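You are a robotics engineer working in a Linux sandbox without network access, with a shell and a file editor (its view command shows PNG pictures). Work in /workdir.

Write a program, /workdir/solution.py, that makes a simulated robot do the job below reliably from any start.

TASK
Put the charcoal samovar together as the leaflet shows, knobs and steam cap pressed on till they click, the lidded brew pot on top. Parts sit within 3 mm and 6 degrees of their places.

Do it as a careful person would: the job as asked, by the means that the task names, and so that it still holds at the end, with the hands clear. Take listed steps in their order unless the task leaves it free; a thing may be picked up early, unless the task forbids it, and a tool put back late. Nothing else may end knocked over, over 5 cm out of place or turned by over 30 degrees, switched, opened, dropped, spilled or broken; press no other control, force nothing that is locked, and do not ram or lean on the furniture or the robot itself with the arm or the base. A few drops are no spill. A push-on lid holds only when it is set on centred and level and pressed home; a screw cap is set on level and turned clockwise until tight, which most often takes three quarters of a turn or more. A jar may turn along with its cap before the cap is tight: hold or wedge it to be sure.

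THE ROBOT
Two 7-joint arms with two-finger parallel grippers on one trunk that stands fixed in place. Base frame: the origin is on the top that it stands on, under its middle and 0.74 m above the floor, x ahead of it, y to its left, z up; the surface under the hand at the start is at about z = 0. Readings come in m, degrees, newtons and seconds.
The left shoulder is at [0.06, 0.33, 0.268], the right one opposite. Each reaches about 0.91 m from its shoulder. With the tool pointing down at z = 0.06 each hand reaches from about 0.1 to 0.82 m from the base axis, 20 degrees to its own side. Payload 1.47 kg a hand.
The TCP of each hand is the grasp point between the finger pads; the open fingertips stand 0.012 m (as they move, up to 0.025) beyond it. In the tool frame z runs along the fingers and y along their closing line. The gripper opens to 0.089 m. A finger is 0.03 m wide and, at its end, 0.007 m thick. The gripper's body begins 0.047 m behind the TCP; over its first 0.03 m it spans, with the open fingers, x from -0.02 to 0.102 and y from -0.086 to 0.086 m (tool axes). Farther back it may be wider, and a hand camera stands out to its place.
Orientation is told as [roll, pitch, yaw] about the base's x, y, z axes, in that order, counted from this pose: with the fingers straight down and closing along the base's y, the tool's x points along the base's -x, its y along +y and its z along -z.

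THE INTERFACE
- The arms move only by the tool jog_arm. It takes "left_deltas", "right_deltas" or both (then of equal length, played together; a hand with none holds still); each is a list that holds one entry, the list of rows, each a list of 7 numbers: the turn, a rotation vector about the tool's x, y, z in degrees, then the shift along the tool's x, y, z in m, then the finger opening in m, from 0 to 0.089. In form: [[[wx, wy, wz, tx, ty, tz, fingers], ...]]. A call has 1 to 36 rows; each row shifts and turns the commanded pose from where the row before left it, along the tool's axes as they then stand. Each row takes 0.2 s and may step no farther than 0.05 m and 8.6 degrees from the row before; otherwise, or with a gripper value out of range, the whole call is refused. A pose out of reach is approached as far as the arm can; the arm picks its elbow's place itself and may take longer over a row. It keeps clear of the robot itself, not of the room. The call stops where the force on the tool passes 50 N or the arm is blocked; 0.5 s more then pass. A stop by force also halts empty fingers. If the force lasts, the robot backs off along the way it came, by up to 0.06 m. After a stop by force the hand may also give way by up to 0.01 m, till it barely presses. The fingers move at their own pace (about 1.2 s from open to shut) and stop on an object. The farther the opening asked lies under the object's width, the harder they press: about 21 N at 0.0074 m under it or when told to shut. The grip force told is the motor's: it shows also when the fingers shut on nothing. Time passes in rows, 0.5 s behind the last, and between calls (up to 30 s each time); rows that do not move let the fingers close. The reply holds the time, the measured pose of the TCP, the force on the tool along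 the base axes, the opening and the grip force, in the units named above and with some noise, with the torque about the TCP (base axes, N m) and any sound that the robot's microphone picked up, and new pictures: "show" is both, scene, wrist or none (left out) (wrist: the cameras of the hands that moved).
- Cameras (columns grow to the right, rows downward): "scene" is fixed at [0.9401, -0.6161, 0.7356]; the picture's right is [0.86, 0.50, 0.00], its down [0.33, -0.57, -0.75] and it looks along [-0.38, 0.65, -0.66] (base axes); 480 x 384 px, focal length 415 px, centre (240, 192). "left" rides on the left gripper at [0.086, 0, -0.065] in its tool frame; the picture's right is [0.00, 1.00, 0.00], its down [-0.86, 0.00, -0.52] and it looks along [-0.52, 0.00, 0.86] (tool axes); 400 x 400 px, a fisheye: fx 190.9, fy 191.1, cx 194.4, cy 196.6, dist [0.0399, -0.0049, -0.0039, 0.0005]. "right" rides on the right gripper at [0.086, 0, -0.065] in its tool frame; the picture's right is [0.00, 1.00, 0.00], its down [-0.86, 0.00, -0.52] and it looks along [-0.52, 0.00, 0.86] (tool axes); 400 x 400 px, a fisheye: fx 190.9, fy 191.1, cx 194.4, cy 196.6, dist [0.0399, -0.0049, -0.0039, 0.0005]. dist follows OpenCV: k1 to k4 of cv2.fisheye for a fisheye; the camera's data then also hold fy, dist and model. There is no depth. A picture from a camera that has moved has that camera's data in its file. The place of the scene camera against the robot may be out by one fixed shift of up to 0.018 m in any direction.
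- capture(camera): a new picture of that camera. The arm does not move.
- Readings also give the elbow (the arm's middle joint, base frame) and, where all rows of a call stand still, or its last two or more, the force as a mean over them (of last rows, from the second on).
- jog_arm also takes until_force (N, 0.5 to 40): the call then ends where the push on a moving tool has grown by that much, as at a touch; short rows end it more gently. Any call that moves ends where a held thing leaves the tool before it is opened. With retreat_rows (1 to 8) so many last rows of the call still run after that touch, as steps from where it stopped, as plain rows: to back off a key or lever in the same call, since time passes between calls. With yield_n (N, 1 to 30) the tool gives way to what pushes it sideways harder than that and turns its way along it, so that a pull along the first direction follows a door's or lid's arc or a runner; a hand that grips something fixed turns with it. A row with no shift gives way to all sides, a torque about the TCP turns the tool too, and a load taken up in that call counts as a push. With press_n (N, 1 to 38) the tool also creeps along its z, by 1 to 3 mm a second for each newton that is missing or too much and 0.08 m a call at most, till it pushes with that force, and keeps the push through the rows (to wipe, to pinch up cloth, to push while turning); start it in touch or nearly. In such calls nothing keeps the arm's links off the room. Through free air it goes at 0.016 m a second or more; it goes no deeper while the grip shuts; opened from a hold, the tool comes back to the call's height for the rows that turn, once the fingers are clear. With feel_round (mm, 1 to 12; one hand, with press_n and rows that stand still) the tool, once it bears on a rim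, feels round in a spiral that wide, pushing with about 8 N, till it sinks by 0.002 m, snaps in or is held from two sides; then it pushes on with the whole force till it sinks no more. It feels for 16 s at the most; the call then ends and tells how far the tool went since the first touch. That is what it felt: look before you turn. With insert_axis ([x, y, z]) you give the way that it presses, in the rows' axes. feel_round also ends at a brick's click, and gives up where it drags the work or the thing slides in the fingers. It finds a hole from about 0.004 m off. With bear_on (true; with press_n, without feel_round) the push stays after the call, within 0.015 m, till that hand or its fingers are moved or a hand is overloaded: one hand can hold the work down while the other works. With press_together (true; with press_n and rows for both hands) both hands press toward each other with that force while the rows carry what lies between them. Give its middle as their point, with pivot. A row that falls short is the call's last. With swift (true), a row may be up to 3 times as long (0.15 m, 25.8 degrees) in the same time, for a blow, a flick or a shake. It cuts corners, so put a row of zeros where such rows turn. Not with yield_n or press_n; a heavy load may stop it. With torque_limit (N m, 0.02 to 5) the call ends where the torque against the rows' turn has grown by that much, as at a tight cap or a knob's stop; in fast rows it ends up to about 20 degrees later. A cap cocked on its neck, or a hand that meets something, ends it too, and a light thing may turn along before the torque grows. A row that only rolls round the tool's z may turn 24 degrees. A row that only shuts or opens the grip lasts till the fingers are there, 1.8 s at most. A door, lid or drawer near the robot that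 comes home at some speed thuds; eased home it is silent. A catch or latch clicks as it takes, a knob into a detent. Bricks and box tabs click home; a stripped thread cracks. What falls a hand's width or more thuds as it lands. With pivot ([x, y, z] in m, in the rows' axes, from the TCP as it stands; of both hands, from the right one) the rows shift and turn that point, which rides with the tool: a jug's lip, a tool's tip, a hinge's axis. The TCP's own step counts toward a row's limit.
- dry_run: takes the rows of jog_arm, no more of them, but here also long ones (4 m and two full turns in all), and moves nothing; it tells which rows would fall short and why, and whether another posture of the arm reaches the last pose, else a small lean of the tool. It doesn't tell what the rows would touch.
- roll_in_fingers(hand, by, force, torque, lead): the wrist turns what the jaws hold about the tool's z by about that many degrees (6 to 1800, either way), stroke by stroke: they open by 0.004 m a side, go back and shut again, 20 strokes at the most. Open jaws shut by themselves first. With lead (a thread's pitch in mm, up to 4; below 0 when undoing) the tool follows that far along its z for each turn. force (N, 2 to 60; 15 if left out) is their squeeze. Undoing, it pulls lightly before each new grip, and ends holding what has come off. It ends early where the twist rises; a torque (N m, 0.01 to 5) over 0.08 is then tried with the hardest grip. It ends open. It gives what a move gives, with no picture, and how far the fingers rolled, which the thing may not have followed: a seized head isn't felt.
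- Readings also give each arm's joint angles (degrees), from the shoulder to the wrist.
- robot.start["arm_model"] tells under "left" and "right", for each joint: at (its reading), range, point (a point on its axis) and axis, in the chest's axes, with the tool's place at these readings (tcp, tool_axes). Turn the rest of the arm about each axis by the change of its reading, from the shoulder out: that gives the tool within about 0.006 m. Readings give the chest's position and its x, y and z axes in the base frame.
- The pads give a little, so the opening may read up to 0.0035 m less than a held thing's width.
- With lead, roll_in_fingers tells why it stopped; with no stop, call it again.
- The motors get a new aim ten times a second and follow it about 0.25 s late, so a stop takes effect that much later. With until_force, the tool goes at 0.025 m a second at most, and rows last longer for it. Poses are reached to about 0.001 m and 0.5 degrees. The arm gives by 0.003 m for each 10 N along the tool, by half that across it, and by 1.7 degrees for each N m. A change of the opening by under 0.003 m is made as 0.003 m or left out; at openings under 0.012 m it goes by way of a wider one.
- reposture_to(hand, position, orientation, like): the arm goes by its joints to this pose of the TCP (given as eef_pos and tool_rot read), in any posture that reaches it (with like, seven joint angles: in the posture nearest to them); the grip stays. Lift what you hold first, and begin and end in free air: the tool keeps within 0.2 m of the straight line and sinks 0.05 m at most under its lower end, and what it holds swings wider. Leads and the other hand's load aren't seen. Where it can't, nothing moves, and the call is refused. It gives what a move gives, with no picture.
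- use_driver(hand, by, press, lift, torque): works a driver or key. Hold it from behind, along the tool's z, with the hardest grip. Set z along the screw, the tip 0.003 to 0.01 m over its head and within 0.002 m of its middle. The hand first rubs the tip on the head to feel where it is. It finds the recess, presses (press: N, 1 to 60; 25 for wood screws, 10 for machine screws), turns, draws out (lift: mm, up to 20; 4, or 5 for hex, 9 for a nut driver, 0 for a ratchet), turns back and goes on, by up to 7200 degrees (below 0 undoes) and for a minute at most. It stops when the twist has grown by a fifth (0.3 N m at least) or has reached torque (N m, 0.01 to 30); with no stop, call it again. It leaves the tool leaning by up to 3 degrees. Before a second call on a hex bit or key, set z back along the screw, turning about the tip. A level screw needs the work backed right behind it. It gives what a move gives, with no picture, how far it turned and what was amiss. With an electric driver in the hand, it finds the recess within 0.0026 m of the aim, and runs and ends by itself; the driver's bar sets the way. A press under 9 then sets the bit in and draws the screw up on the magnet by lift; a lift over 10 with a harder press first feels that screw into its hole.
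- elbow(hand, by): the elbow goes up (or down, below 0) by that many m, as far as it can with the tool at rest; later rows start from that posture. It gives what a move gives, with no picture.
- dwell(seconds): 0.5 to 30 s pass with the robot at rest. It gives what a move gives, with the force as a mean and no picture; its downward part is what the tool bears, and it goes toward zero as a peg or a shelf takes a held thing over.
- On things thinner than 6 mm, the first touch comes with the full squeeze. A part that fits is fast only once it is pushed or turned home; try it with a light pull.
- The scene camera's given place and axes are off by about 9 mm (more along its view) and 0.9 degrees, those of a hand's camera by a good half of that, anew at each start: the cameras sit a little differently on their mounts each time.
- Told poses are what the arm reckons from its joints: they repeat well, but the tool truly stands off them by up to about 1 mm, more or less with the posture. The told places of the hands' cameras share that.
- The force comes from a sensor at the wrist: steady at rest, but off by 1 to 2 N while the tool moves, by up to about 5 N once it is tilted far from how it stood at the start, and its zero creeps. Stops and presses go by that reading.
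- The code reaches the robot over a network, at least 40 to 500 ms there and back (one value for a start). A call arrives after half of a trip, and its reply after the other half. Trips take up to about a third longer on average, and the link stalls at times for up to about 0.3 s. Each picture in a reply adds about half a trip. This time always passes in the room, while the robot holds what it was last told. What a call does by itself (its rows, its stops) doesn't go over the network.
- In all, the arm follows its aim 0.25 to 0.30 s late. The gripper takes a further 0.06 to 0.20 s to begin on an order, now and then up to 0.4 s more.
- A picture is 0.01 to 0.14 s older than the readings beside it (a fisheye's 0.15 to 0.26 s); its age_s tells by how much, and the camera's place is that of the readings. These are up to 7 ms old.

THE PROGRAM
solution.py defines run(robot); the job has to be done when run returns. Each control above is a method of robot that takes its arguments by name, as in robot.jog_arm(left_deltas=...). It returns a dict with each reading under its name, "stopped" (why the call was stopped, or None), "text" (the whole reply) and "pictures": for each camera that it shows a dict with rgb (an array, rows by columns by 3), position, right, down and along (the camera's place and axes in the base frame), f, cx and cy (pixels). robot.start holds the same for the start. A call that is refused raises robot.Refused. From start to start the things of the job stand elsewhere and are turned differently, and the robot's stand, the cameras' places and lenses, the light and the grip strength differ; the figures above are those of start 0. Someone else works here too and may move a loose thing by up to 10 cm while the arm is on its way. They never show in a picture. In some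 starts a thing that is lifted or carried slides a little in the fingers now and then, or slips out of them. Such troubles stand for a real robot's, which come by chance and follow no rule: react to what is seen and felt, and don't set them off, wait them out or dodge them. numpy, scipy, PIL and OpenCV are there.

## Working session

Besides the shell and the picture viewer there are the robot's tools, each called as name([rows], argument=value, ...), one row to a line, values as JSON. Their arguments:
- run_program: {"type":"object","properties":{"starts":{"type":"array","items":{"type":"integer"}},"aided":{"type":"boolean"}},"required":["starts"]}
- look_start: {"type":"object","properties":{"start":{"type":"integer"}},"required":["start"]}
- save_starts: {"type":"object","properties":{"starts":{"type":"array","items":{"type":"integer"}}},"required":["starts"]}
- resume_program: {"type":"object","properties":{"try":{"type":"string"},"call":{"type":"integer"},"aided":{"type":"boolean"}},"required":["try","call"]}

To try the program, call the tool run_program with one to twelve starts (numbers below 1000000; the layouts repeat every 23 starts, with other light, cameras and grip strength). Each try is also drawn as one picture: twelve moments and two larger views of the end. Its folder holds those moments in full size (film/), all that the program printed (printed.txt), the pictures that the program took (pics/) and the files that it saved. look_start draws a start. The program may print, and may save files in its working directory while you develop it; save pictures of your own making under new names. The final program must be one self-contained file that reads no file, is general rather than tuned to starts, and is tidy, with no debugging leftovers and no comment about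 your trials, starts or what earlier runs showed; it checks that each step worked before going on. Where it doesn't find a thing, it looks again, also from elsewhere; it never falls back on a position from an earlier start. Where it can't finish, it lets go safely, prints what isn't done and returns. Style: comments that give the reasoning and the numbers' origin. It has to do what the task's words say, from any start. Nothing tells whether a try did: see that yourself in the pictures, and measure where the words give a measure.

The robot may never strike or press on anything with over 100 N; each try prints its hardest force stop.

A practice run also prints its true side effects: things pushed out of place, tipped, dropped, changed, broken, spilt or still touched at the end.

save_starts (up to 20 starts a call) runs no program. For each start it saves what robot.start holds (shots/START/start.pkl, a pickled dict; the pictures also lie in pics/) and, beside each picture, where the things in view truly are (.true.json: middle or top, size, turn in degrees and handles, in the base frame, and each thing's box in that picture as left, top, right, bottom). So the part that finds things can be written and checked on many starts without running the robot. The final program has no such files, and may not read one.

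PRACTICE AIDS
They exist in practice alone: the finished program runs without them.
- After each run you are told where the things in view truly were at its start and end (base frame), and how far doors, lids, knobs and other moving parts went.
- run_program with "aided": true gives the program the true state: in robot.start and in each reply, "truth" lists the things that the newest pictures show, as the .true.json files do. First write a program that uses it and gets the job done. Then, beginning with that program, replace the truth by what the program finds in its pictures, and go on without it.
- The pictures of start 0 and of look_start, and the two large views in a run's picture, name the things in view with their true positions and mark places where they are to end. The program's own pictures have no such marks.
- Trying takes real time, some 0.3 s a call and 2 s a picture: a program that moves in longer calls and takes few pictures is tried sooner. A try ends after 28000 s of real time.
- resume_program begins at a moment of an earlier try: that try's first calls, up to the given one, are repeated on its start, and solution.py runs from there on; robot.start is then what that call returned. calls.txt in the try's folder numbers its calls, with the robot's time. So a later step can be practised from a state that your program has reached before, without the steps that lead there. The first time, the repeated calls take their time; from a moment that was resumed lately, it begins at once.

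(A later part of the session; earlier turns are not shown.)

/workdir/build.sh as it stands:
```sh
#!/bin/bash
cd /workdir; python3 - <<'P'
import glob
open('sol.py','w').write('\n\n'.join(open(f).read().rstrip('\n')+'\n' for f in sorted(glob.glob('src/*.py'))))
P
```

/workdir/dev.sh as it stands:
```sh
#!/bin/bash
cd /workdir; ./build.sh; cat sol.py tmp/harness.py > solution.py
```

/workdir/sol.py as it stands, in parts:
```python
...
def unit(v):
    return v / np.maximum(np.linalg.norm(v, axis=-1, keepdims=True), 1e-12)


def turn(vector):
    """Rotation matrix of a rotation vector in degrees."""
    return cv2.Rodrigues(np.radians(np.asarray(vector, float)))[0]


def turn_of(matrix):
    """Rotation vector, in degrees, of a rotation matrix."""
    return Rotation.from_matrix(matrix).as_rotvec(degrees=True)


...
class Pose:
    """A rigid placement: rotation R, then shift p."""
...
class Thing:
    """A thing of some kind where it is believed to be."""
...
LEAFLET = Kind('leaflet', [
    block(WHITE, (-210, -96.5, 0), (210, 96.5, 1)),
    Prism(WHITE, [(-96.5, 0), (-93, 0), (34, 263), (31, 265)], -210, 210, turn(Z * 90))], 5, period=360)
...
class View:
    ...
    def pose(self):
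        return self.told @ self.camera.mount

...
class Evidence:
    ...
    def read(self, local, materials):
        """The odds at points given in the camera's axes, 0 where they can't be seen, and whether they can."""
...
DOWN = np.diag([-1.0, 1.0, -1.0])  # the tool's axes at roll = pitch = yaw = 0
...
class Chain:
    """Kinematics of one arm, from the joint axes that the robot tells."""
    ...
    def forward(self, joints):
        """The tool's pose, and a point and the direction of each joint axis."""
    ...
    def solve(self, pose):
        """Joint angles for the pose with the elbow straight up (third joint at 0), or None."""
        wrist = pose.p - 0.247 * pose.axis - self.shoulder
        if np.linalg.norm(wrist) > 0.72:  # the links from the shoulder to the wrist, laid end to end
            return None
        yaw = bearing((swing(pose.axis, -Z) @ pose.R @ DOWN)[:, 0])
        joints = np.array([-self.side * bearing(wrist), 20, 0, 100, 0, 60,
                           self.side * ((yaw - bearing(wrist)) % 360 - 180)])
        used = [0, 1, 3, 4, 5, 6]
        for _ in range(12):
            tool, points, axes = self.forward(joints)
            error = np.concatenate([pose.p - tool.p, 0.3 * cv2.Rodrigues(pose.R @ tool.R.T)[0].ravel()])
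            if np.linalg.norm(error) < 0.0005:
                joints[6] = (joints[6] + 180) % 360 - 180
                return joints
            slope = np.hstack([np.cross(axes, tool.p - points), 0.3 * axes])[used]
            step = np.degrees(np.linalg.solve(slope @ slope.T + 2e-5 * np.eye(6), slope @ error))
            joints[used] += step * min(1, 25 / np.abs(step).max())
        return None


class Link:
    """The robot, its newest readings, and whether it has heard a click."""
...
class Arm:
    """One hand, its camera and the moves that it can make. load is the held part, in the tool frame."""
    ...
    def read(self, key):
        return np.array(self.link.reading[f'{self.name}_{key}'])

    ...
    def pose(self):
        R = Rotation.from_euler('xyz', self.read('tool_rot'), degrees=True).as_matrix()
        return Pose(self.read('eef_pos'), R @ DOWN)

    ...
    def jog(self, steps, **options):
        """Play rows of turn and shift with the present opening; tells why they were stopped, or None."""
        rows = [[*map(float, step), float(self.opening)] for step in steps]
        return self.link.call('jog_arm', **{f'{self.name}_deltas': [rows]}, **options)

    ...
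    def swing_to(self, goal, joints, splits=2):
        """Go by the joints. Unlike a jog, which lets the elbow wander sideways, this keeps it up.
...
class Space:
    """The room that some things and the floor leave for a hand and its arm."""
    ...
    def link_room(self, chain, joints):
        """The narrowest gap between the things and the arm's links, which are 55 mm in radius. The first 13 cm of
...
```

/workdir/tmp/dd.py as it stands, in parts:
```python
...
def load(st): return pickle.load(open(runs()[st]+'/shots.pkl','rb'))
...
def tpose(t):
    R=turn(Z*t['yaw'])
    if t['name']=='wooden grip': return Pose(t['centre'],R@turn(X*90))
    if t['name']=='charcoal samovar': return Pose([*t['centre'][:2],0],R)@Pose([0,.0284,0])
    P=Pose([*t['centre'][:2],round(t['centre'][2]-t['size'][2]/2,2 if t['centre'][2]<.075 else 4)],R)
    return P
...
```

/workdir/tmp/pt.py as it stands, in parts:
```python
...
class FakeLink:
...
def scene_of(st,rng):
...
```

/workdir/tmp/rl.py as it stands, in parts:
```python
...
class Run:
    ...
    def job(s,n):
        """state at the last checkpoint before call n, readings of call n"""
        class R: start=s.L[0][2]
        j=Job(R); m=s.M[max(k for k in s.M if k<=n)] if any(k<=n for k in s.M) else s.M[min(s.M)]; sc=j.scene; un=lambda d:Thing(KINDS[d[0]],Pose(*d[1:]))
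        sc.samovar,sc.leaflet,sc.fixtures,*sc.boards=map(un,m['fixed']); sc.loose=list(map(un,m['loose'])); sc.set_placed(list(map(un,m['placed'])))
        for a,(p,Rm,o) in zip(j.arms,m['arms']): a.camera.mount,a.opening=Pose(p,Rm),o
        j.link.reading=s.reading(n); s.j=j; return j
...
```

View /workdir/shots/10/pics/000_scene.png

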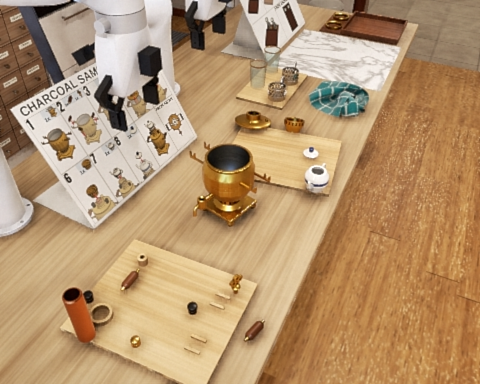

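```bash
cd /workdir && cat > tmp/v10.py <<'EOF'
from pt import *
import inspect,sol,textwrap
np.set_printoptions(precision=0,suppress=True)
src=textwrap.dedent(inspect.getsource(Chain.solve)).replace('20, 0, 100','20, self.splay, 100'); ns=dict(vars(sol)); exec(src,ns); Chain.solve=ns['solve']
for st,p in ((10,(.696,-.356,.03)),(10,(.696,-.356,.2)),(7,(.69,-.175,.028)),(7,(.586,.013,.145)),(18,(.69,-.3,.03)),(18,(.6,-.2,.03)),(10,(.45,-.3,.03))):
    sc=scene_of(st,np.random.default_rng(0)); arm=Arm(FakeLink(st),'right'); sp=Space([sc.leaflet],sc.floor); print(st,p)
    for s in (0,15,25,35,50):
        arm.chain.splay=s; q=arm.chain.solve(Pose(p,turn(Z*180)@DOWN)); print('   ',s,q,'room %.0f'%(sp.link_room(arm.chain,q)*1e3),arm.chain.forward(q)[1][3]*1e3)
arm=Arm(FakeLink(10),'left'); arm.chain.splay=25; q=arm.chain.solve(Pose((.6,.3,.03),turn(Z*180)@DOWN)); print(q,arm.chain.forward(q)[1][3]*1e3)
EOF
./py tmp/v10.py
```

```text
10 (0.696, -0.356, 0.03)
    0 [-2. 46.  0. 84. -0. 51. -2.] room -9 [ 307. -340.  434.]
    15 [-14.  47.  15.  83. -14.  52.   6.] room -13 [ 305. -375.  431.]
    25 [-21.  49.  25.  83. -23.  53.  11.] room -15 [ 304. -399.  424.]
    35 [-27.  52.  35.  82. -33.  56.  16.] room -16 [ 303. -422.  413.]
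    50 [-36.  59.  50.  81. -48.  62.  22.] room -17 [ 301. -456.  389.]
10 (0.696, -0.356, 0.2)
    0 [-2. 35.  0. 73. -0. 72. -2.] room -1 [ 270. -339.  478.]
    15 [-12.  36.  15.  73.  -9.  73.   3.] room -7 [ 270. -363.  476.]
    25 [-19.  37.  25.  73. -15.  73.   6.] room -10 [ 270. -379.  473.]
    35 [-25.  40.  35.  72. -22.  75.   9.] room -13 [ 272. -396.  467.]
    50 [-33.  45.  50.  71. -33.  78.  15.] room -15 [ 275. -422.  452.]
7 (0.69, -0.175, 0.028)
    0 [14. 49.  0. 79. -0. 52. 14.] room 16 [ 307. -269.  423.]
    15 [  3.  50.  15.  79. -14.  53.  22.] room 10 [ 315. -303.  419.]
    25 [ -4.  52.  25.  78. -24.  55.  27.] room 7 [ 320. -325.  413.]
    35 [-10.  55.  35.  78. -34.  58.  31.] room 5 [ 325. -347.  402.]
    50 [-18.  62.  50.  76. -48.  64.  38.] room 4 [ 333. -377.  378.]
7 (0.586, 0.013, 0.145)
    0 [33. 35.  0. 82. -0. 63. 33.] room 46 [ 237. -215.  478.]
    15 [ 22.  36.  15.  82. -10.  64.  39.] room 40 [ 252. -237.  475.]
    25 [ 15.  38.  25.  81. -17.  65.  42.] room 32 [ 263. -253.  471.]
    35 [  8.  40.  35.  81. -24.  66.  46.] room 25 [ 275. -268.  464.]
    50 [ -1.  46.  50.  80. -36.  70.  53.] room 14 [ 295. -293.  447.]
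18 (0.69, -0.3, 0.03)
    0 [ 3. 45.  0. 86.  0. 50.  3.] room 31 [ 303. -318.  439.]
    15 [ -9.  46.  15.  85. -14.  51.  11.] room 21 [ 305. -354.  436.]
    25 [-16.  48.  25.  85. -23.  52.  16.] room 14 [ 305. -378.  429.]
    35 [-23.  51.  35.  84. -33.  55.  21.] room 7 [ 306. -402.  419.]
    50 [-32.  58.  50.  83. -48.  62.  28.] room -2 [ 308. -437.  394.]
18 (0.6, -0.2, 0.03)
    0 [ 14.  32.   0. 108.  -0.  40.  14.] room 48 [ 254. -283.  489.]
    15 [ -0.  33.  15. 108. -12.  41.  22.] room 45 [ 262. -317.  486.]
    25 [ -9.  35.  25. 107. -21.  42.  27.] room 36 [ 267. -341.  481.]
    35 [-18.  38.  35. 107. -30.  45.  33.] room 26 [ 273. -367.  472.]
    50 [-30.  46.  50. 105. -45.  51.  42.] room 13 [ 282. -411.  449.]
10 (0.45, -0.3, 0.03)
    0 [  4.   8.   0. 145.  -0.  26.   4.] room 16 [ 155. -323.  550.]
    15 [-11.   9.  15. 145.  -5.  26.   8.] room 2 [ 156. -335.  550.]
    25 [-22.   9.  25. 145.  -9.  26.  11.] room -6 [ 156. -345.  549.]
    35 [-32.  11.  35. 145. -13.  27.  14.] room -12 [ 157. -356.  548.]
    50 [-48.  14.  50. 145. -23.  28.  21.] room -18 [ 158. -380.  545.]
[-20.  33.  25. 111. -20.  41.  17.] [253. 378. 490.]
```

```bash
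cd /workdir && cat > tmp/v11.py <<'EOF'
from rl import *
np.set_printoptions(precision=1,suppress=True)
r=Run('019_start53'); j=r.job(105); arm=j.arms[1]
for n in list(range(178,183))+list(range(105,113))+list(range(158,167)):
    name,a,l=r.L[n]
    if name!='capture': print(n,name,np.array(l['right_joint angles']),np.array(l['right_eef_pos'])*1e3,np.array(a.get('position',[]))*1e3,np.array(a.get('like',[])))
print(r.L[0][2]['arm_model']['right']['range'])
for d in sorted(glob.glob('runs/01[3-9]*')):
    try: L=pickle.load(open(d+'/log.pkl','rb'))
    except Exception: continue
    for h in('left','right'):
        Q=np.array([l[h+'_joint angles'] for n,a,l in L if n!='capture' and not isinstance(l,str)]); print(d,h,Q[Q[:,1].argmax(),:3])
for st in (0,7,15,3,5,19):
    S=load(st); u=[u for u in json.load(open(f'shots/{st}/pics/000_scene.true.json'))['things'] if 'leaflet' in u['name']][0]; lf=Thing(LEAFLET,tpose(u)); edge=lf.pose(np.linspace([-.21,.0325,.265],[.21,.0325,.265],85)); s=pickle.load(open(f'shots/{st}/start.pkl','rb'))
    ch=Chain(s['arm_model']['right'],Pose(s['chest position'],np.array(s['chest axes']).T)); o=[]
    for t,h,rr,l in S:
        q=np.array(l['right_joint angles']); _,P,A=ch.forward(q); z=unit(P[2]-P[0]); y=A[1]*np.sign(A[1][1]); x=np.cross(y,z); x*=-np.sign(x[2]); loc=(edge-P[0])@np.column_stack([x,y,z]); k=np.hypot(loc[:,0],loc[:,1]-.03).argmin()
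        o.append((round(np.hypot(loc[k,0],loc[k,1]-.03)*1e3),(loc[k]*1e3).round().tolist(),q[:3].round().tolist(),t,h))
    print(st,sorted(o)[:3],'END',o[-1])
EOF
sed -i '1a import json' tmp/v11.py; ./py tmp/v11.py
```

```text
178 jog_arm [ 37.9  50.7   0.2  54.7 -11.9  88.  -98.5] [586.6  17.8 143.6] [] []
179 jog_arm [  38.9   56.7    0.1   37.3  -11.8   99.4 -100. ] [588.9  30.7 186.3] [] []
180 jog_arm [  39.    58.3    0.    32.7  -11.8  102.3 -100.5] [589.   30.7 196.6] [] []
181 jog_arm [  39.    58.2    0.    32.8  -11.8  102.3 -100.5] [589.   30.7 196.6] [] []
182 reposture_to [ 35.3  35.1  -0.2  73.2   0.1  71.5 -64.7] [581.2  36.8 197.2] [581.3  36.9 197. ] [ 35.1  35.2   0.   73.1   0.   71.7 -64.9]
105 reposture_to [11.6 44.1  2.  56.8  1.3 88.7 15.7] [ 668.9 -182.5  198.2] [ 668.9 -182.8  197.9] [12.5 44.1  0.  56.7  2.7 88.8 15.2]
106 jog_arm [11.7 56.9  1.8 54.4  1.1 78.  15.4] [ 698.2 -177.    76. ] [] []
108 jog_arm [11.7 57.9  1.9 53.1  1.2 78.7 15.4] [ 698.4 -175.7   72.7] [] []
109 jog_arm [11.7 57.9  1.9 59.5  1.2 71.9 15. ] [ 693.2 -176.4   35.5] [] []
110 jog_arm [11.6 57.1  1.8 53.1  1.1 78.8 15.1] [ 701.1 -177.3   81.7] [] []
111 jog_arm [11.7 58.   1.9 34.4  1.1 96.1 15.6] [ 702.5 -177.4  187. ] [] []
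112 jog_arm [11.7 58.   1.8 33.5  1.  96.6 15.6] [ 703.5 -178.3  192.9] [] []
158 reposture_to [11.8 57.4  2.9 33.2  0.1 98.2 16.7] [ 697.5 -175.5  200.4] [ 697.3 -175.7  198.2] [12.6 58.2  0.  32.1  2.6 98.8 15.8]
159 jog_arm [12.6 56.6  0.  55.8  2.9 76.9 14.9] [ 696.8 -175.4   71.1] [] []
161 jog_arm [12.9 56.8 -0.2 54.9  2.3 77.5 14.7] [ 698.1 -176.2   74.2] [] []
162 jog_arm [12.9 57.9  0.1 60.5  2.7 70.9 14.5] [ 690.7 -174.6   29.2] [] []
163 jog_arm [12.8 57.1  0.1 62.2  3.  69.5 14.6] [ 690.1 -175.2   28. ] [] []
164 jog_arm [12.9 57.9  0.  60.3  2.6 71.  14.6] [ 691.5 -175.9   29.9] [] []
165 jog_arm [13.  57.8  0.  60.8  2.6 70.7 14.6] [ 690.4 -175.5   28.1] [] []
166 jog_arm [13.  57.7  0.  61.2  2.6 70.3 14.6] [ 690.1 -175.2   27.5] [] []
[[-175.0, 175.0], [-116.0, 118.0], [-175.0, 175.0], [-3.0, 181.0], [-175.0, 175.0], [-95.0, 178.0], [-175.0, 175.0]]
runs/016_start44 left [15.2 42.1  0.4]
runs/016_start44 right [-28.2  66.7   3.4]
runs/017_start39 left [37.5 46.7  2. ]
runs/017_start39 right [-27.9  52.5  -1.1]
runs/018_start30 left [40.2 44.3 -1.6]
runs/018_start30 right [ 5.2 49.  -1.6]
runs/019_start25 left [35.3 63.2 -0.1]
runs/019_start25 right [25.6 53.2  2.8]
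runs/019_start53 left [14.7 39.6 -2. ]
runs/019_start53 right [39.  58.3  0. ]
0 [(78, [74.0, 5.0, 125.0], [36.0, 60.0, -41.0], 'close black lid knob', 'right'), (92, [84.0, 70.0, 96.0], [9.0, 50.0, -2.0], 'close black lid knob', 'right'), (102, [-99.0, 55.0, -91.0], [15.0, -42.0, -27.0], 'close ring lid', 'left')] END (78, [74.0, 5.0, 125.0], [36.0, 60.0, -41.0], 'close black lid knob', 'right')
7 [(79, [77.0, 44.0, 102.0], [18.0, 54.0, -21.0], 'close tap key', 'right'), (81, [81.0, 31.0, 104.0], [24.0, 53.0, -45.0], 'close black lid knob', 'right'), (88, [88.0, 21.0, 101.0], [29.0, 50.0, -20.0], 'close wooden grip', 'right')] END (79, [77.0, 44.0, 102.0], [18.0, 54.0, -21.0], 'close tap key', 'right')
15 [(65, [64.0, 20.0, 118.0], [29.0, 62.0, -47.0], 'close black lid knob', 'right'), (87, [52.0, 100.0, 75.0], [-10.0, 57.0, -2.0], 'close black lid knob', 'right'), (91, [-91.0, 32.0, -95.0], [24.0, -45.0, -31.0], 'close brew pot lid', 'left')] END (65, [64.0, 20.0, 118.0], [29.0, 62.0, -47.0], 'close black lid knob', 'right')
3 [(81, [-77.0, 56.0, -93.0], [33.0, -49.0, -36.0], 'close brew pot lid', 'left'), (81, [-77.0, 56.0, -93.0], [33.0, -49.0, -36.0], 'close brew pot lid', 'left'), (81, [-77.0, 56.0, -93.0], [33.0, -49.0, -36.0], 'close brew pot lid', 'left')] END (91, [84.0, 67.0, 79.0], [28.0, 44.0, -31.0], 'close black lid knob', 'right')
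5 [(132, [-132.0, 23.0, -141.0], [27.0, -46.0, -33.0], 'close brew pot lid', 'left'), (132, [-132.0, 23.0, -141.0], [27.0, -46.0, -33.0], 'close brew pot lid', 'left'), (132, [-132.0, 23.0, -141.0], [27.0, -46.0, -33.0], 'close brew pot lid', 'left')] END (163, [163.0, 39.0, 99.0], [23.0, 32.0, -26.0], 'close tap key', 'right')
19 [(83, [-82.0, 39.0, -83.0], [22.0, -44.0, -30.0], 'close brew pot lid', 'left'), (83, [-82.0, 39.0, -83.0], [22.0, -44.0, -30.0], 'close brew pot lid', 'left'), (83, [-82.0, 39.0, -83.0], [22.0, -44.0, -30.0], 'close little brew pot', 'left')] END (124, [99.0, -44.0, 58.0], [61.0, 32.0, -39.0], 'close black lid knob', 'right')
```

```bash
cd /workdir && cp sol.py solution.py && cat >> solution.py <<'EOF'


def run(robot):
    link = Link(robot)
    arms = [Arm(link, n) for n in ('left', 'right')]
    u = [u for u in robot.start['truth'] if 'leaflet' in u['name']][0]
    print(u)
    for a in arms:
        a.swing_to(a.berth, a.chain.solve(a.berth))
    for a, j1s in ((arms[1], (-20, -10, -2, 5, 13, 25, 40)), (arms[0], (25, 40))):
        for j1 in j1s:
            q = np.array([j1, 36., 0, 45, 0, 35, 0])
            try:
                a.swing_to(a.chain.forward(q)[0], q)
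                for j2 in range(38, 72, 4):
                    steps, now = [], a.pose
                    for k in (-3, -2, -1, 0):
                        q[1] = j2 + k if j2 > 38 else 38 + k / 2
                        g = a.chain.forward(q)[0]
                        steps.append(np.r_[turn_of(now.R.T @ g.R), (g.p - now.p) @ now.R])
                        now = g
                    s = a.jog(steps + [np.zeros(6)])
                    r = a.read('joint angles')
                    if s or abs(r[1] - j2) > 1:
                        print('PROBE', a.name, j1, j2, r.round(1).tolist(), s)
                    if s:
                        break
                else:
                    print('FREE', a.name, j1, r.round(1).tolist())
                q[1] = 36
                a.swing_to(a.chain.forward(q)[0], q)
            except Trouble as t:
                print(a.name, j1, t)
        a.swing_to(a.berth, a.chain.solve(a.berth))
    raise SystemExit
EOF
sed -i 's/    raise SystemExit/    raise RuntimeError("probe only")/' solution.py
```

```text
(no output)
```

run_program(starts=[10,18], aided=true)

```text
start 10: the program crashed; ended at 156 s after 89 calls; force stops 0; side effects: none; picture: runs/020_start10/film.png
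truly, at the start (base frame, m): charcoal samovar middle [0.499, -0.103, 0.075], turned -15.0 degrees; copper flue middle [0.43, -0.495, 0.07], turned 70.0 degrees; ring lid middle [0.413, 0.278, 0.024], turned -79.0 degrees; tap key middle [0.63, -0.296, 0.037], turned -110.0 degrees; wooden grip middle [0.432, -0.364, 0.019], turned -1.0 degrees; wooden grip middle [0.696, -0.356, 0.009], turned -15.0 degrees; samovar crown middle [0.533, 0.298, 0.023], turned 28.0 degrees; little brew pot middle [0.671, 0.075, 0.036], turned 83.0 degrees; brew pot lid middle [0.619, 0.196, 0.023], turned -150.0 degrees; black lid knob middle [0.576, -0.369, 0.021], turned -48.0 degrees; black lid knob middle [0.386, -0.433, 0.021], turned -25.0 degrees; steam cap middle [0.519, -0.471, 0.019], turned -68.0 degrees; samovar leaflet middle [0.188, -0.057, 0.133], turned 86.0 degrees; polishing board middle [0.518, -0.38, 0.015], turned 91.0 degrees; drying board middle [0.549, 0.164, 0.005], turned 98.0 degrees
truly, at the end (base frame, m): charcoal samovar middle [0.499, -0.103, 0.075], turned -15.0 degrees; copper flue middle [0.43, -0.495, 0.07], turned 70.0 degrees; ring lid middle [0.413, 0.278, 0.024], turned -79.0 degrees; tap key middle [0.63, -0.296, 0.037], turned -110.0 degrees; wooden grip middle [0.432, -0.364, 0.019], turned -1.0 degrees; wooden grip middle [0.696, -0.356, 0.009], turned -15.0 degrees; samovar crown middle [0.533, 0.298, 0.023], turned 28.0 degrees; little brew pot middle [0.671, 0.075, 0.036], turned 83.0 degrees; brew pot lid middle [0.619, 0.196, 0.023], turned -150.0 degrees; black lid knob middle [0.576, -0.369, 0.021], turned -48.0 degrees; black lid knob middle [0.386, -0.433, 0.021], turned -25.0 degrees; steam cap middle [0.519, -0.471, 0.019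], turned -68.0 degrees; gilt-rimmed glass middle [0.338, 0.485, 0.051], turned 90.0 degrees; gilt-rimmed glass middle [0.338, 0.605, 0.051], turned 90.0 degrees; glass holder middle [0.422, 0.458, 0.038], turned 90.0 degrees; glass board middle [0.38, 0.52, 0.005], turned 90.0 degrees
{'name': 'samovar leaflet', 'centre': [0.188, -0.057, 0.133], 'size': [0.42, 0.193, 0.265], 'yaw': 86.0, 'tilt': 0, 'foot_top_z': [0.0, 0.265]}
PROBE right -20 54 [-20.5, 52.5, 1.1, 45.1, -1.8, 35.3, 0.9] stopped in row 5 (right hand): the arm was blocked (upper arm on something outside); the commanded pose is now the measured one
right -20 the right arm was stopped: stopped (right hand): the arm was blocked (upper arm on something outside); the commanded pose is now the measured one
PROBE right -10 58 [-11.2, 56.7, 2.6, 45.3, -2.4, 35.0, 0.8] stopped in row 5 (right hand): the arm was blocked (upper arm on something outside); the commanded pose is now the measured one
PROBE right -2 58 [-3.3, 57.7, 2.8, 44.4, -3.5, 35.7, 1.3] stopped in row 5 (right hand): the arm was blocked (upper arm on something outside); the commanded pose is now the measured one
PROBE right 5 62 [4.6, 58.0, 0.6, 44.5, -0.5, 35.9, 0.0] stopped in row 2 (right hand): the arm was blocked (upper arm on something outside); the commanded pose is now the measured one
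PROBE right 13 38 [11.7, 36.9, 2.4, 46.7, -2.2, 34.1, 0.9] None
PROBE right 13 62 [12.3, 57.0, 1.8, 49.3, -2.5, 33.9, 1.3] stopped in row 5 (right hand): the arm was blocked (upper arm on something outside); the commanded pose is now the measured one
PROBE right 25 70 [25.0, 63.6, 0.6, 52.4, -1.2, 32.1, 1.1] stopped in row 5 (right hand): the arm was blocked (upper arm on something outside); the commanded pose is now the measured one
FREE right 40 [39.6, 69.3, 1.0, 46.3, -1.7, 34.2, 0.8]
FREE left 25 [24.3, 69.9, 1.7, 45.1, -2.2, 34.8, 1.2]
FREE left 40 [39.7, 70.0, 0.7, 45.0, -1.1, 34.9, 0.4]
Traceback (most recent call last):
  File "solution.py", line 2089, in run
    raise RuntimeError("probe only")
RuntimeError: probe only

start 18: the program crashed; ended at 167 s after 95 calls; force stops 0; side effects: none; picture: runs/020_start18/film.png
truly, at the start (base frame, m): charcoal samovar middle [0.539, 0.007, 0.075], turned -55.0 degrees; copper flue middle [0.535, -0.24, 0.07], turned 60.0 degrees; ring lid middle [0.395, 0.255, 0.026], turned 161.0 degrees; tap key middle [0.47, -0.262, 0.037], turned -115.0 degrees; wooden grip middle [0.661, -0.298, 0.019], turned 11.0 degrees; wooden grip middle [0.574, -0.374, 0.019], turned 166.0 degrees; samovar crown middle [0.392, 0.414, 0.027], turned 40.0 degrees; little brew pot middle [0.607, 0.384, 0.036], turned 127.0 degrees; brew pot lid middle [0.489, 0.393, 0.023], turned -15.0 degrees; black lid knob middle [0.725, -0.434, 0.009], turned 54.0 degrees; black lid knob middle [0.474, -0.151, 0.021], turned -154.0 degrees; steam cap middle [0.598, -0.261, 0.019], turned 0.0 degrees; samovar leaflet middle [0.238, -0.1, 0.133], turned 87.0 degrees; polishing board middle [0.54, -0.265, 0.015], turned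 90.0 degrees; drying board middle [0.5, 0.315, 0.005], turned 97.0 degrees
truly, at the end (base frame, m): charcoal samovar middle [0.539, 0.007, 0.075], turned -55.0 degrees; copper flue middle [0.535, -0.24, 0.07], turned 60.0 degrees; ring lid middle [0.395, 0.255, 0.026], turned 161.0 degrees; tap key middle [0.47, -0.262, 0.037], turned -115.0 degrees; wooden grip middle [0.661, -0.298, 0.019], turned 11.0 degrees; wooden grip middle [0.574, -0.374, 0.019], turned 166.0 degrees; samovar crown middle [0.392, 0.414, 0.027], turned 40.0 degrees; little brew pot middle [0.607, 0.384, 0.036], turned 127.0 degrees; brew pot lid middle [0.489, 0.393, 0.023], turned -15.0 degrees; black lid knob middle [0.725, -0.434, 0.009], turned 54.0 degrees; black lid knob middle [0.474, -0.151, 0.021], turned -154.0 degrees; steam cap middle [0.598, -0.261, 0.019], turned 0.0 degrees; gilt-rimmed glass middle [0.338, 0.585, 0.051], turned 90.0 degrees; glass holder middle [0.422, 0.558, 0.038], turned 90.0 degrees; glass board middle [0.38, 0.62, 0.005], turned 90.0 degrees; gilt-rimmed glass middle [0.338, 0.705, 0.051], turned 90.0 degrees
{'name': 'samovar leaflet', 'centre': [0.238, -0.1, 0.133], 'size': [0.42, 0.193, 0.265], 'yaw': 87.0, 'tilt': 0, 'foot_top_z': [0.0, 0.265]}
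PROBE right -20 58 [-20.6, 57.6, 1.1, 44.3, -1.5, 35.7, 0.6] stopped in row 5 (right hand): the arm was blocked (upper arm on something outside); the commanded pose is now the measured one
PROBE right -10 62 [-10.8, 57.9, 1.8, 45.0, -2.4, 35.2, 1.1] stopped in row 3 (right hand): the arm was blocked (upper arm on something outside); the commanded pose is now the measured one
PROBE right -2 62 [-3.2, 56.9, 2.5, 48.1, -3.0, 34.7, 1.0] stopped in row 4 (right hand): the arm was blocked (upper arm on something outside); the commanded pose is now the measured one
PROBE right 5 66 [3.7, 59.9, 3.0, 50.5, -3.7, 33.3, 1.6] stopped in row 3 (right hand): the arm was blocked (upper arm on something outside); the commanded pose is now the measured one
FREE right 13 [12.9, 70.2, 0.2, 44.8, -0.5, 34.9, 0.2]
FREE right 25 [23.7, 69.9, 2.9, 45.5, -3.5, 34.4, 0.9]
FREE right 40 [39.4, 70.2, 1.4, 44.8, -2.2, 35.1, 0.7]
FREE left 25 [24.5, 70.1, 1.0, 44.8, -1.2, 35.0, 0.5]
FREE left 40 [39.7, 69.8, 0.7, 45.4, -1.4, 34.6, 0.6]
Traceback (most recent call last):
  File "solution.py", line 2089, in run
    raise RuntimeError("probe only")
RuntimeError: probe only
```

```bash
cd /workdir && ./dev.sh && wc -l src/*.py
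```

```text
   256 src/10_geometry.py
    65 src/20_hand.py
   145 src/30_things.py
   317 src/40_sight.py
   220 src/45_find.py
   204 src/50_arm.py
   131 src/55_scene.py
   275 src/60_plan.py
   425 src/70_job.py
  2038 total
```

```bash
cd /workdir && cat src/55_scene.py
```

```text
# ---------------------------------------------------------------- what is known of the table

class Scene:
    """The things as they are believed to lie. Parts are loose, placed on the samovar, or in a hand and in no list."""

    def __init__(self):
        self.samovar = self.leaflet = self.fixtures = None
        self.boards, self.loose, self.placed = [], [], []
        self.whole = SAMOVAR

    def things(self, *but):
        known = [self.samovar, self.leaflet, self.fixtures, *self.boards, *self.loose, *self.placed]
        return [thing for thing in known if thing and thing not in but]

    @property
    def assembly(self):
        """The samovar and what is on it, as one thing."""
        return Thing(self.whole, self.samovar.pose)

    @property
    def top(self):
        return self.whole.high[2]

    def set_placed(self, parts):
        self.placed = parts
        pieces = [piece.moved(self.samovar.pose.inv @ part.pose) for part in parts for piece in part.kind.shape.pieces]
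        self.whole = Kind(SAMOVAR.name, SAMOVAR.shape.pieces + pieces, 2, period=360)

    def move_samovar(self, pose):
        for part in self.placed:
            part.pose = pose @ self.samovar.pose.inv @ part.pose
        self.samovar.pose = pose

    def ground(self, points):
        """The height of the table or board under points; or of the ring lid, on which a small part can come to lie."""
        height = np.zeros(points.shape[:-1])
        for board in self.boards:
            local = abs(board.pose.inv(points))
            height[(local[..., 0] < BOARD_HALF[0] * MM) & (local[..., 1] < BOARD_HALF[1] * MM)] = BOARD_TOP * MM
        for lid in (part for part in self.placed if part.kind is LID):
            height[span(points, lid.pose.p) < 0.045] = lid.pose.p[2] + 0.014
        return height

    def floor(self, points):
        """How low a hand may go. Before the things are found, it stays over the samovar's 0.15 m and, near the
        robot, over the leaflet's 0.265 m. Later it keeps over the tea glasses that stand beyond the left board."""
        if not self.boards:
            return np.where(points[..., 0] < FIELD[0, 0] + 0.02, 0.275, 0.155)
        beyond = points[..., 1] > max(board.pose.p[1] for board in self.boards) + 0.26
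        return np.where(beyond, 0.11, self.ground(points))

    def space(self, *but):
        return Space(self.things(*but), self.floor)


class Space:
    """The room that some things and the floor leave for a hand and its arm."""

    EASY = 0.008  # more room than this round the hand is no gain

    def __init__(self, things, floor):
        self.floor, self.strains = floor, {}
        self.points = np.asfortranarray(np.vstack([np.zeros((0, 3))] + [thing.cloud for thing in things]))
        # The leaflet is found to within a centimetre or so, and a touch high up could tip it.
        self.slack = np.concatenate([[]] + [np.minimum(thing.cloud[:, 2] / 12, 0.015) * (thing.kind is LEAFLET)
                                            for thing in things])
        # What the arm's links could meet: a sample of all that is tall, and all of the leaflet's top edge.
        self.tall = np.union1d(np.flatnonzero(self.points[:, 2] > 0.08)[::5], np.flatnonzero(self.points[:, 2] > 0.26))

    def height(self, tool, hand):
        """Of the hand's lowest corner over the floor."""
        corners = tool(hand.corners)
        return (corners[:, 2] - self.floor(corners)).min()

    def room(self, tool, hand, shifts=((0, 0, 0),), most=EASY):
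        """The narrowest gap between the things and the hand at that pose, shifted in these ways."""
        shifts = np.array(shifts) @ tool.R
        local = tool.R.T @ (self.points.T - tool.p[:, None])

        def within(points, slack, low, high):
            outside = np.maximum(low[:, None] - points, points - high[:, None])
            return np.flatnonzero(np.maximum(np.maximum(*outside[:2]), outside[2]) < most + slack)

        near = within(local, self.slack, hand.low + shifts.min(0), hand.high + shifts.max(0))
        local, slack = local[:, near], self.slack[near]
        for shift in shifts:
            if most > 0:
                near = within(local, slack, hand.low + shift, hand.high + shift)
                most = (hand.distance(local[:, near].T - shift) - slack[near]).min(initial=most)
        return most

    def link_room(self, chain, joints):
        """The narrowest gap between the things and the arm's links, which are 55 mm in radius. The first 13 cm of
        the upper arm bulge by as much again towards the robot's middle."""
        _, points, axes = chain.forward(joints)
        bulge = points[0] - 0.055 * axes[1] * np.sign(axes[1, 1]) * chain.side
        room = 1
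        for a, b in [*pairwise(points[[0, 2, 3, 4, 6]]), (bulge, bulge + 0.13 * unit(points[2] - points[0]))]:
            off = self.points[self.tall] - a
            off -= np.clip(off @ (b - a) / ((b - a) @ (b - a)), 0, 1)[:, None] * (b - a)
            room = (np.linalg.norm(off, axis=1) - self.slack[self.tall] - 0.055).min(initial=room)
        return room

    def strain(self, arm, tool):
        """0 for an easy posture, growing towards the limits, inf beyond them. The limits keep off the stretched
        elbow, the straight wrist (where the arm flips), the ends of the joints' ranges, the things and the parked
        hand. A hand that leans sideways needs some of the last joint's range to rise. Like poses share one answer."""
        key = arm.name, *np.round(tool.p / 0.01), *np.round(tool.R.ravel() / 0.03)
        if key not in self.strains:
            q = arm.chain.solve(tool)
            margins = np.array([-1] if q is None else [
                q[3] - 30, 172 - q[3], q[5] - 14, 150 - q[5], 110 - abs(q[4]), 168 - abs(q[6]) - abs(q[4]) / 2,
                self.link_room(arm.chain, q) / MM, 220 + arm.chain.side * tool.p[1] / MM])
            self.strains[key] = np.inf if margins.min() < 0 else (np.maximum(1 - margins / 25, 0) ** 2).sum()
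        return self.strains[key]

    def access(self, tool, width, rise, clearances):
        """The cost of the narrow places for a hand that carries a part straight up or down by rise, and that
        comes or goes along its fingers, opened by one of the clearances; and the best opening."""
        carrying = self.room(tool, hand_at(width), np.arange(0, rise + MM, 0.0125)[:, None] * Z)
        best = np.inf, None
        for k, clearance in enumerate(clearances):
            opening = min(width + clearance, WIDE)
            room = self.room(tool, hand_at(opening), np.linspace(0, -HOVER, 4)[:, None] * tool.axis, carrying)
            # Under 3 mm, the errors of sight and a slight slide in the fingers begin to add up to a touch.
            cost = (1 - room / self.EASY) ** 2 + 2 * max(1 - room / 0.003, 0) + 0.3 * k
            if room > 0.001 and cost < best[0]:
                best = cost, opening
            if room == carrying:
                break
        return best
```

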